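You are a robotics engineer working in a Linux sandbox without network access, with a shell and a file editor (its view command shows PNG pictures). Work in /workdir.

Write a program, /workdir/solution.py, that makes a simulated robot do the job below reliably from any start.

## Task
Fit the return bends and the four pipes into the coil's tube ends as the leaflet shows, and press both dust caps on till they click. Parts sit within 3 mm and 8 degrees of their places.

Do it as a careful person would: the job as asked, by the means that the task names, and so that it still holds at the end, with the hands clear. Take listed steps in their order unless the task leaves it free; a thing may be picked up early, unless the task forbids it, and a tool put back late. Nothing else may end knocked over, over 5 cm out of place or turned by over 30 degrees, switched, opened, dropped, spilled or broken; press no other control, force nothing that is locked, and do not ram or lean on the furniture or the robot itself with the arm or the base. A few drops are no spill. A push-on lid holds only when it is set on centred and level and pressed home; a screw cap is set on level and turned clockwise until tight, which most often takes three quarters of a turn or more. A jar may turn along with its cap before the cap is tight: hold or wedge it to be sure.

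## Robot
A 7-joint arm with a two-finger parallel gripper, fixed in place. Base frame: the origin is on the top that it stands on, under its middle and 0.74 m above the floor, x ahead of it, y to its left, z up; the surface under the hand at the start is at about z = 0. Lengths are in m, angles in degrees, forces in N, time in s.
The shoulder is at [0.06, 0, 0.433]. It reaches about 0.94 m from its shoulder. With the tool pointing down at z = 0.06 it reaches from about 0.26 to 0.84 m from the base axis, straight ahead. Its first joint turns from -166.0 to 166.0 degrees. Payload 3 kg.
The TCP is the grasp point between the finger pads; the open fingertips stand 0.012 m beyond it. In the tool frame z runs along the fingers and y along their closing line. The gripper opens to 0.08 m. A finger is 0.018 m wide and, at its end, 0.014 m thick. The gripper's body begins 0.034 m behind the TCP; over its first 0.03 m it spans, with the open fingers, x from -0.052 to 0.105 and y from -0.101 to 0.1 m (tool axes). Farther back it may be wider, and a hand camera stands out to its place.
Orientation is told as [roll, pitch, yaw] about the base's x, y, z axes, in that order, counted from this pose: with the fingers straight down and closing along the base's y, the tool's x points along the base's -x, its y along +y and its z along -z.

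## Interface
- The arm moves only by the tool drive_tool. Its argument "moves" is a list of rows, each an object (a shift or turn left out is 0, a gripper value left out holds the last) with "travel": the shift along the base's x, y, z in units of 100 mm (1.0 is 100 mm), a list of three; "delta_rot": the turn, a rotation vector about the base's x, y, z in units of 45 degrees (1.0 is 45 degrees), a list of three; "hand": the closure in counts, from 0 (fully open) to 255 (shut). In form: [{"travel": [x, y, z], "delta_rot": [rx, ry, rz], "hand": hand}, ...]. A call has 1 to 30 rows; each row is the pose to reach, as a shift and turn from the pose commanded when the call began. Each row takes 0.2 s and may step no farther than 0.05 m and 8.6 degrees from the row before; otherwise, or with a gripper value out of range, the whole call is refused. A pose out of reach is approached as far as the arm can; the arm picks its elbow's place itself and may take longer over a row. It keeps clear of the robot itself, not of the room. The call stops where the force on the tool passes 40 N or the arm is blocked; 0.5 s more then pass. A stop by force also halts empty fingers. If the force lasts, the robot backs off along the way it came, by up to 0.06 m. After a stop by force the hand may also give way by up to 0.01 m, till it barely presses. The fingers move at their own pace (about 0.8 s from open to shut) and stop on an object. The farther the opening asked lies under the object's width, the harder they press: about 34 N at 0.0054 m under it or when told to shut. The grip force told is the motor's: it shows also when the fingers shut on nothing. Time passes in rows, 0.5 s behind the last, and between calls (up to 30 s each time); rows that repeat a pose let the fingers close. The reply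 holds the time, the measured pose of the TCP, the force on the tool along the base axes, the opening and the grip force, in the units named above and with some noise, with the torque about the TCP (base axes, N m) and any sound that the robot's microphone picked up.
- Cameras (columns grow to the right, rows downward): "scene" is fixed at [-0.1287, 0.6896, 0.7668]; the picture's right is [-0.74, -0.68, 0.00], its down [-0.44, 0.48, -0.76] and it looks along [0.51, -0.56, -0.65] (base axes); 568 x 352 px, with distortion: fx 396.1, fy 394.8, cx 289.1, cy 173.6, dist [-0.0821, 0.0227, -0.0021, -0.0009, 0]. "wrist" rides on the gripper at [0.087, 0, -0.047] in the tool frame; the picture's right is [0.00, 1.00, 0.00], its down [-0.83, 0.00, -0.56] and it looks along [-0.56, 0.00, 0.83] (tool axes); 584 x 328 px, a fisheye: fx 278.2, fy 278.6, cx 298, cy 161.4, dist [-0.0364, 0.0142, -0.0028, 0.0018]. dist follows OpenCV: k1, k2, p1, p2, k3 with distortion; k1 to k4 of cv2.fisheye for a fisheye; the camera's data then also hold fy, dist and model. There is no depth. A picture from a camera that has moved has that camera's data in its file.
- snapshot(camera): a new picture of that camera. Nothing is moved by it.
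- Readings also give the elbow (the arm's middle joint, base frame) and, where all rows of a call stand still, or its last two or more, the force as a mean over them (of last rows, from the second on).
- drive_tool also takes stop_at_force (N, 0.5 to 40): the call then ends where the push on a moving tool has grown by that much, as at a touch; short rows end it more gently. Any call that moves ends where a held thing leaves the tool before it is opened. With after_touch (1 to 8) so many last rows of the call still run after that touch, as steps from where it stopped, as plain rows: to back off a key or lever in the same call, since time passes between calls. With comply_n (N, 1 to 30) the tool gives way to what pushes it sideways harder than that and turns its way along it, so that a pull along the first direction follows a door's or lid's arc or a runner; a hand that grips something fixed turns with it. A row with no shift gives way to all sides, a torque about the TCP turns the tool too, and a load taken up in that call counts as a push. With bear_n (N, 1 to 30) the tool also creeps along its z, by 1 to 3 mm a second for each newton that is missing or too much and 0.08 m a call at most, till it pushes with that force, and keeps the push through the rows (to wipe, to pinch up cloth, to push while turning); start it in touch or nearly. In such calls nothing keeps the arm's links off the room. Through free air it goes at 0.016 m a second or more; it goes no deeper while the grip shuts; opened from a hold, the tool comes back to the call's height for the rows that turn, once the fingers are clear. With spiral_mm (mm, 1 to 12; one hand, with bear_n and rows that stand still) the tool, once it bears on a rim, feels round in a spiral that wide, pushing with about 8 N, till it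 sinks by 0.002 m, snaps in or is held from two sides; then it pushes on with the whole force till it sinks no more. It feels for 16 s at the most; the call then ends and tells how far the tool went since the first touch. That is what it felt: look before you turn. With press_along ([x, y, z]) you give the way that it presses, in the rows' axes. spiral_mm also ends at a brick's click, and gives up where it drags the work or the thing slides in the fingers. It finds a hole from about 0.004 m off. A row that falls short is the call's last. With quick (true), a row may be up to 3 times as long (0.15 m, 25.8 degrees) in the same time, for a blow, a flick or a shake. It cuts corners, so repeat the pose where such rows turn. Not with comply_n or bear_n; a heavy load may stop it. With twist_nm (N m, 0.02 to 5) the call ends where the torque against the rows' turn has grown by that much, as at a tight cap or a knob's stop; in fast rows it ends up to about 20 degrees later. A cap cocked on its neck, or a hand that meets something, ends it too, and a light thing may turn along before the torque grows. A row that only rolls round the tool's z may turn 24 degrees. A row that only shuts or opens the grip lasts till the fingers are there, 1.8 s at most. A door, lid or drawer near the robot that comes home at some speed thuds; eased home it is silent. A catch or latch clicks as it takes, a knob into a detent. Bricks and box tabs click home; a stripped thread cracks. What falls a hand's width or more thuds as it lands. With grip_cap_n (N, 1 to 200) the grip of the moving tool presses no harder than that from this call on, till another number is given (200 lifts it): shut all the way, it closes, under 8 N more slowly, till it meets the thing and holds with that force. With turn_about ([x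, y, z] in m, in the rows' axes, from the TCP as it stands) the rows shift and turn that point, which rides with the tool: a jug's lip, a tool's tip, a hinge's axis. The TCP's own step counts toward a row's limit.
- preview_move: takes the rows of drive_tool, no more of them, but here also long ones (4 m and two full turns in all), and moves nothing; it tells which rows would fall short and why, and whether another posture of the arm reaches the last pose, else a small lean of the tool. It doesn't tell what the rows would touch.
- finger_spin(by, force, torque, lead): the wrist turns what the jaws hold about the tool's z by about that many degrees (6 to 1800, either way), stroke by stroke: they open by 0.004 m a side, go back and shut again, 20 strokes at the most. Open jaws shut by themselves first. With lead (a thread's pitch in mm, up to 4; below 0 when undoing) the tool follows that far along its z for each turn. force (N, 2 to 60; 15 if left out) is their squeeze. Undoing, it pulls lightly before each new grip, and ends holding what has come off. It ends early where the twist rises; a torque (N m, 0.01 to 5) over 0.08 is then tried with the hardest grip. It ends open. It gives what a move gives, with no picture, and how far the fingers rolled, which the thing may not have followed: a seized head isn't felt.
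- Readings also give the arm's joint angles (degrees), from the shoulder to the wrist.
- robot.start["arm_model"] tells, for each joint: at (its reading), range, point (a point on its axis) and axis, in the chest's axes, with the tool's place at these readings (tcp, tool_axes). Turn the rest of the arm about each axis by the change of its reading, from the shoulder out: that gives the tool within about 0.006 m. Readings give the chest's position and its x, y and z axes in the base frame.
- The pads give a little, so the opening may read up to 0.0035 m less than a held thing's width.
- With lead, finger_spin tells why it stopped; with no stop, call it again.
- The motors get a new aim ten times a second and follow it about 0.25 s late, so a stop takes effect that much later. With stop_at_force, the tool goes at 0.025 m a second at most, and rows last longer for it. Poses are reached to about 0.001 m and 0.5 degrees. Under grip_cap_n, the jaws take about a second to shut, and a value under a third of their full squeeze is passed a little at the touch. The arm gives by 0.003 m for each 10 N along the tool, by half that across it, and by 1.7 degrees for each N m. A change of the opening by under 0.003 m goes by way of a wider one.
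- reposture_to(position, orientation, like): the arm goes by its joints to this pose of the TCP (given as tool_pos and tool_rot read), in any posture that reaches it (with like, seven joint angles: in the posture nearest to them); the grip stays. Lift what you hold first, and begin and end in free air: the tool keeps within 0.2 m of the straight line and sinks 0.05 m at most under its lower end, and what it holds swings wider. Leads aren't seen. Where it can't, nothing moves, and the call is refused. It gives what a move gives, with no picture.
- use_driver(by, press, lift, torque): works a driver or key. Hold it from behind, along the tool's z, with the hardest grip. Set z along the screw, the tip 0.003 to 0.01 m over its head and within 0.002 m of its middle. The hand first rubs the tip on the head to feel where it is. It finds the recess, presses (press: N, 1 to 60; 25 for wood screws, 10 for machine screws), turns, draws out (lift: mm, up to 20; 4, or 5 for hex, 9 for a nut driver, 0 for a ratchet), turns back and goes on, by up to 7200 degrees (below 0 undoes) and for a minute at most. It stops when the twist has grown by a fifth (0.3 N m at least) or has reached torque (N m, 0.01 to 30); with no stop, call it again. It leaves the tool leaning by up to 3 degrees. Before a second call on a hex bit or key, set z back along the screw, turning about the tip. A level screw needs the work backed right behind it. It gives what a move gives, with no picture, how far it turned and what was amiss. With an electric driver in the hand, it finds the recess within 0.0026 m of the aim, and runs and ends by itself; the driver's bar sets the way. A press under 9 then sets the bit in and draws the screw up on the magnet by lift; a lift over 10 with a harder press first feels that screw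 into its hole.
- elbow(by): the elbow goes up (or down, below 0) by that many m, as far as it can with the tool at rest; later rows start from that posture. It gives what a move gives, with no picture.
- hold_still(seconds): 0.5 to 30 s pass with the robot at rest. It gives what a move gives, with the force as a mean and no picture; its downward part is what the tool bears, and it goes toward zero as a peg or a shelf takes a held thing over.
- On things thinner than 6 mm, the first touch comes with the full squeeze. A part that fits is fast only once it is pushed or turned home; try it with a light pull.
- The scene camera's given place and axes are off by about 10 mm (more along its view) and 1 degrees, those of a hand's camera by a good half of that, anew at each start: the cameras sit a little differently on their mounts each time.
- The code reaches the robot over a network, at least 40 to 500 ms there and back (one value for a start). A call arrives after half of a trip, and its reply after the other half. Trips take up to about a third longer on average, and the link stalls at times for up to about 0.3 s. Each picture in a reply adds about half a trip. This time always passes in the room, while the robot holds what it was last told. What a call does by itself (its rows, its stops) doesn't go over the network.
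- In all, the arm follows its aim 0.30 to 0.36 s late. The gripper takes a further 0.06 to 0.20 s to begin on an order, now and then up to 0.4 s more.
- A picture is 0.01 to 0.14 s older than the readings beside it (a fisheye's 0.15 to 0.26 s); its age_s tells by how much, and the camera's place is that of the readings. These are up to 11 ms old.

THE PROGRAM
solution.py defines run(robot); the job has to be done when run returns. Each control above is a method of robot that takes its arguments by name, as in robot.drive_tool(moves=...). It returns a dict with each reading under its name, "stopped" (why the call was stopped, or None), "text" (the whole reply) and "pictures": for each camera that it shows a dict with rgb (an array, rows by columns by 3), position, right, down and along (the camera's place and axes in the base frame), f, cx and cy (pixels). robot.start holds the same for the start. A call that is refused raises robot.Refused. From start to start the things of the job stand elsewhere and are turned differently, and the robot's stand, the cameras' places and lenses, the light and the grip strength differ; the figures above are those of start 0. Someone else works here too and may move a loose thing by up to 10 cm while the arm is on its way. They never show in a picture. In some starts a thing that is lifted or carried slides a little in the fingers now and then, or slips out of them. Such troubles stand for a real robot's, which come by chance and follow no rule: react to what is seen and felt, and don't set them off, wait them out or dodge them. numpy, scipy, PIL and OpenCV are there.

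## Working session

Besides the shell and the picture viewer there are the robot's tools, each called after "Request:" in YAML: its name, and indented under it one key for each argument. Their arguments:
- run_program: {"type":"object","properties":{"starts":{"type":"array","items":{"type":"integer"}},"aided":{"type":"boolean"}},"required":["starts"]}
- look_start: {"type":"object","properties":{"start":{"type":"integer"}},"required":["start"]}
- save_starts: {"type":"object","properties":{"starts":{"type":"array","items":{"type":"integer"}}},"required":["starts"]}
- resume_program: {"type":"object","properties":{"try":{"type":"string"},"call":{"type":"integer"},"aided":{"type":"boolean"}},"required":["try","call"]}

Start 0 reads:
time_s: 0.0
tool_pos: [0.5126, 0.177, 0.3127]
tool_rot: [0.0, 0.0, 0.0]
contact_force: [-0.2, -0.4, 0.2]
torque: [0.01, 0.0, 0.02]
finger_gap: 0.0799
grasp_force: 0.0
joint angles: [20.9, -0.5, 0.4, 138.5, 0.0, 42.0, 21.3]
elbow: [0.1368, 0.0289, 0.7475]
chest position: [0.0, 0.0001, 0.4331]
chest axes: [[1.0, 0.0004, 0.0], [-0.0004, 1.0, 0.0], [0.0, 0.0, 1.0]]
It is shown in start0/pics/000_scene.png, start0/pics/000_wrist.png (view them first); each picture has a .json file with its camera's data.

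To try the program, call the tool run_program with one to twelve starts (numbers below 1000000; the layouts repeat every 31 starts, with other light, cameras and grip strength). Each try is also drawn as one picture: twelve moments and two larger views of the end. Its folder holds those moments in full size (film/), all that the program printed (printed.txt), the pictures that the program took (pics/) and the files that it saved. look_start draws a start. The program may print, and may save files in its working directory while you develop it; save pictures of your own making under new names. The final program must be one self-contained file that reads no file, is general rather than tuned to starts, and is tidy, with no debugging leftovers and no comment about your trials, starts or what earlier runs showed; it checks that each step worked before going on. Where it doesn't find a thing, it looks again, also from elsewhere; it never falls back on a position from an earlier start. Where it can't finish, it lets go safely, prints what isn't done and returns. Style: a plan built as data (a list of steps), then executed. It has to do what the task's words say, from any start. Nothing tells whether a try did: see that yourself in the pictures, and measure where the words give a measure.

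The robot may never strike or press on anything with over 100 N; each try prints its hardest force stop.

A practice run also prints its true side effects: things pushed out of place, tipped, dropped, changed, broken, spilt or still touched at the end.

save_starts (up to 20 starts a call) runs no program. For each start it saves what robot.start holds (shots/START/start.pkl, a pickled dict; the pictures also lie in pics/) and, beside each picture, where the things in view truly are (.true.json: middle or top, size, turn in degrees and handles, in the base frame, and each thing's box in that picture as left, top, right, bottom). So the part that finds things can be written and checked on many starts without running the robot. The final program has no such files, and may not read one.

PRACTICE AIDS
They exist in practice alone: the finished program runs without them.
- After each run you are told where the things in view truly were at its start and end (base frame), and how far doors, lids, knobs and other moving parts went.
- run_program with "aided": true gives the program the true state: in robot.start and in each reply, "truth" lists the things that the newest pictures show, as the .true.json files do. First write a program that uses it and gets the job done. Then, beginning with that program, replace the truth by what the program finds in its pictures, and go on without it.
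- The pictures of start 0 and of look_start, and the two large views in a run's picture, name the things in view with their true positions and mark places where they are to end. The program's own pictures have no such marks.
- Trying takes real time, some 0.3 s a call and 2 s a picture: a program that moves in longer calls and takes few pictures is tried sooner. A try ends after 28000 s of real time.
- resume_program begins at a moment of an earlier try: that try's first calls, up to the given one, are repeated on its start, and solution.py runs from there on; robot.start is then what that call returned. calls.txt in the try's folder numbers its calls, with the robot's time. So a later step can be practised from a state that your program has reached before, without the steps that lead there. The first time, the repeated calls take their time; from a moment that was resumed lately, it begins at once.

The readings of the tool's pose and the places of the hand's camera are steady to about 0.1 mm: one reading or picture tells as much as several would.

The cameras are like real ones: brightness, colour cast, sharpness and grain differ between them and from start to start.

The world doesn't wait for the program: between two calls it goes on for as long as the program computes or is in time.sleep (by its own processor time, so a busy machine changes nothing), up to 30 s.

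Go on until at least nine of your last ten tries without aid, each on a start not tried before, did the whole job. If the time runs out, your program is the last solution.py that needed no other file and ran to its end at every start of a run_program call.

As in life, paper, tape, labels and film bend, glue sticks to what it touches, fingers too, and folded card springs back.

```bash
cd /workdir; ls -laR . | head -50; cat start0/pics/*.json; nproc; free -g; python3 -c "import cv2, numpy, scipy; print(cv2.__version__, numpy.__version__, scipy.__version__)"
```

```text
.:
total 16
drwxr-xr-x  4 agent agent 4096 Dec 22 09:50 .
drwxr-xr-x 22 root  root  4096 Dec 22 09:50 ..
drwxr-xr-x  2 agent agent 4096 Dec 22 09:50 pics
drwxr-xr-x  3 agent agent 4096 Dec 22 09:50 start0

./pics:
total 8
drwxr-xr-x 2 agent agent 4096 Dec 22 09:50 .
drwxr-xr-x 4 agent agent 4096 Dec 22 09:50 ..

./start0:
total 12
drwxr-xr-x 3 agent agent 4096 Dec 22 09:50 .
drwxr-xr-x 4 agent agent 4096 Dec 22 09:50 ..
drwxr-xr-x 2 agent agent 4096 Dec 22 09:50 pics

./start0/pics:
total 580
drwxr-xr-x 2 agent agent   4096 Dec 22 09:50 .
drwxr-xr-x 3 agent agent   4096 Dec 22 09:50 ..
-rw-r--r-- 1 agent agent    280 Jan  1  1970 000_scene.json
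-rw-r--r-- 1 agent agent 302567 Jan  1  1970 000_scene.png
-rw-r--r-- 1 agent agent    271 Jan  1  1970 000_wrist.json
-rw-r--r-- 1 agent agent 273907 Jan  1  1970 000_wrist.png
{"position": [-0.1287, 0.6896, 0.7668], "right": [-0.7367, -0.6763, 0.0], "down": [-0.4384, 0.4776, -0.7614], "along": [0.5149, -0.5609, -0.6483], "f": 396.1, "cx": 289.1, "cy": 173.6, "fy": 394.8, "dist": [-0.0821, 0.0227, -0.0021, -0.0009, 0], "model": "radial", "age_s": 0.071}{"position": [0.4265, 0.176, 0.3591], "right": [0.0004, 1.0, 0.0016], "down": [0.8265, -0.0011, 0.5629], "along": [0.5629, 0.0012, -0.8265], "f": 278.2, "cx": 298.0, "cy": 161.4, "fy": 278.6, "dist": [-0.0364, 0.0142, -0.0028, 0.0018], "model": "fisheye", "age_s": 0.188}2
               total        used        free      shared  buff/cache   available
Mem:               3           0           3           0           0           3
Swap:              0           0           0
4.12.0 2.3.5 1.16.1
```

View /workdir/start0/pics/000_scene.png

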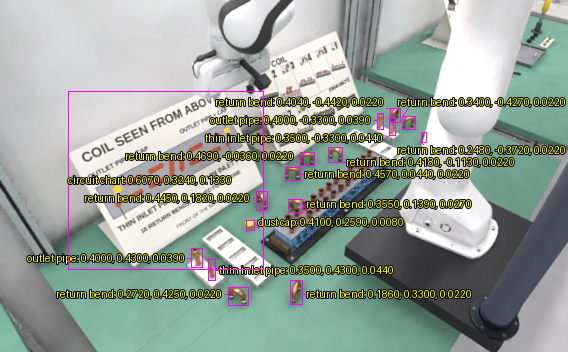

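View /workdir/start0/pics/000_wrist.png

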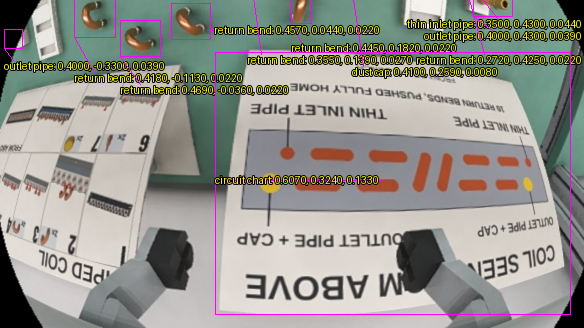

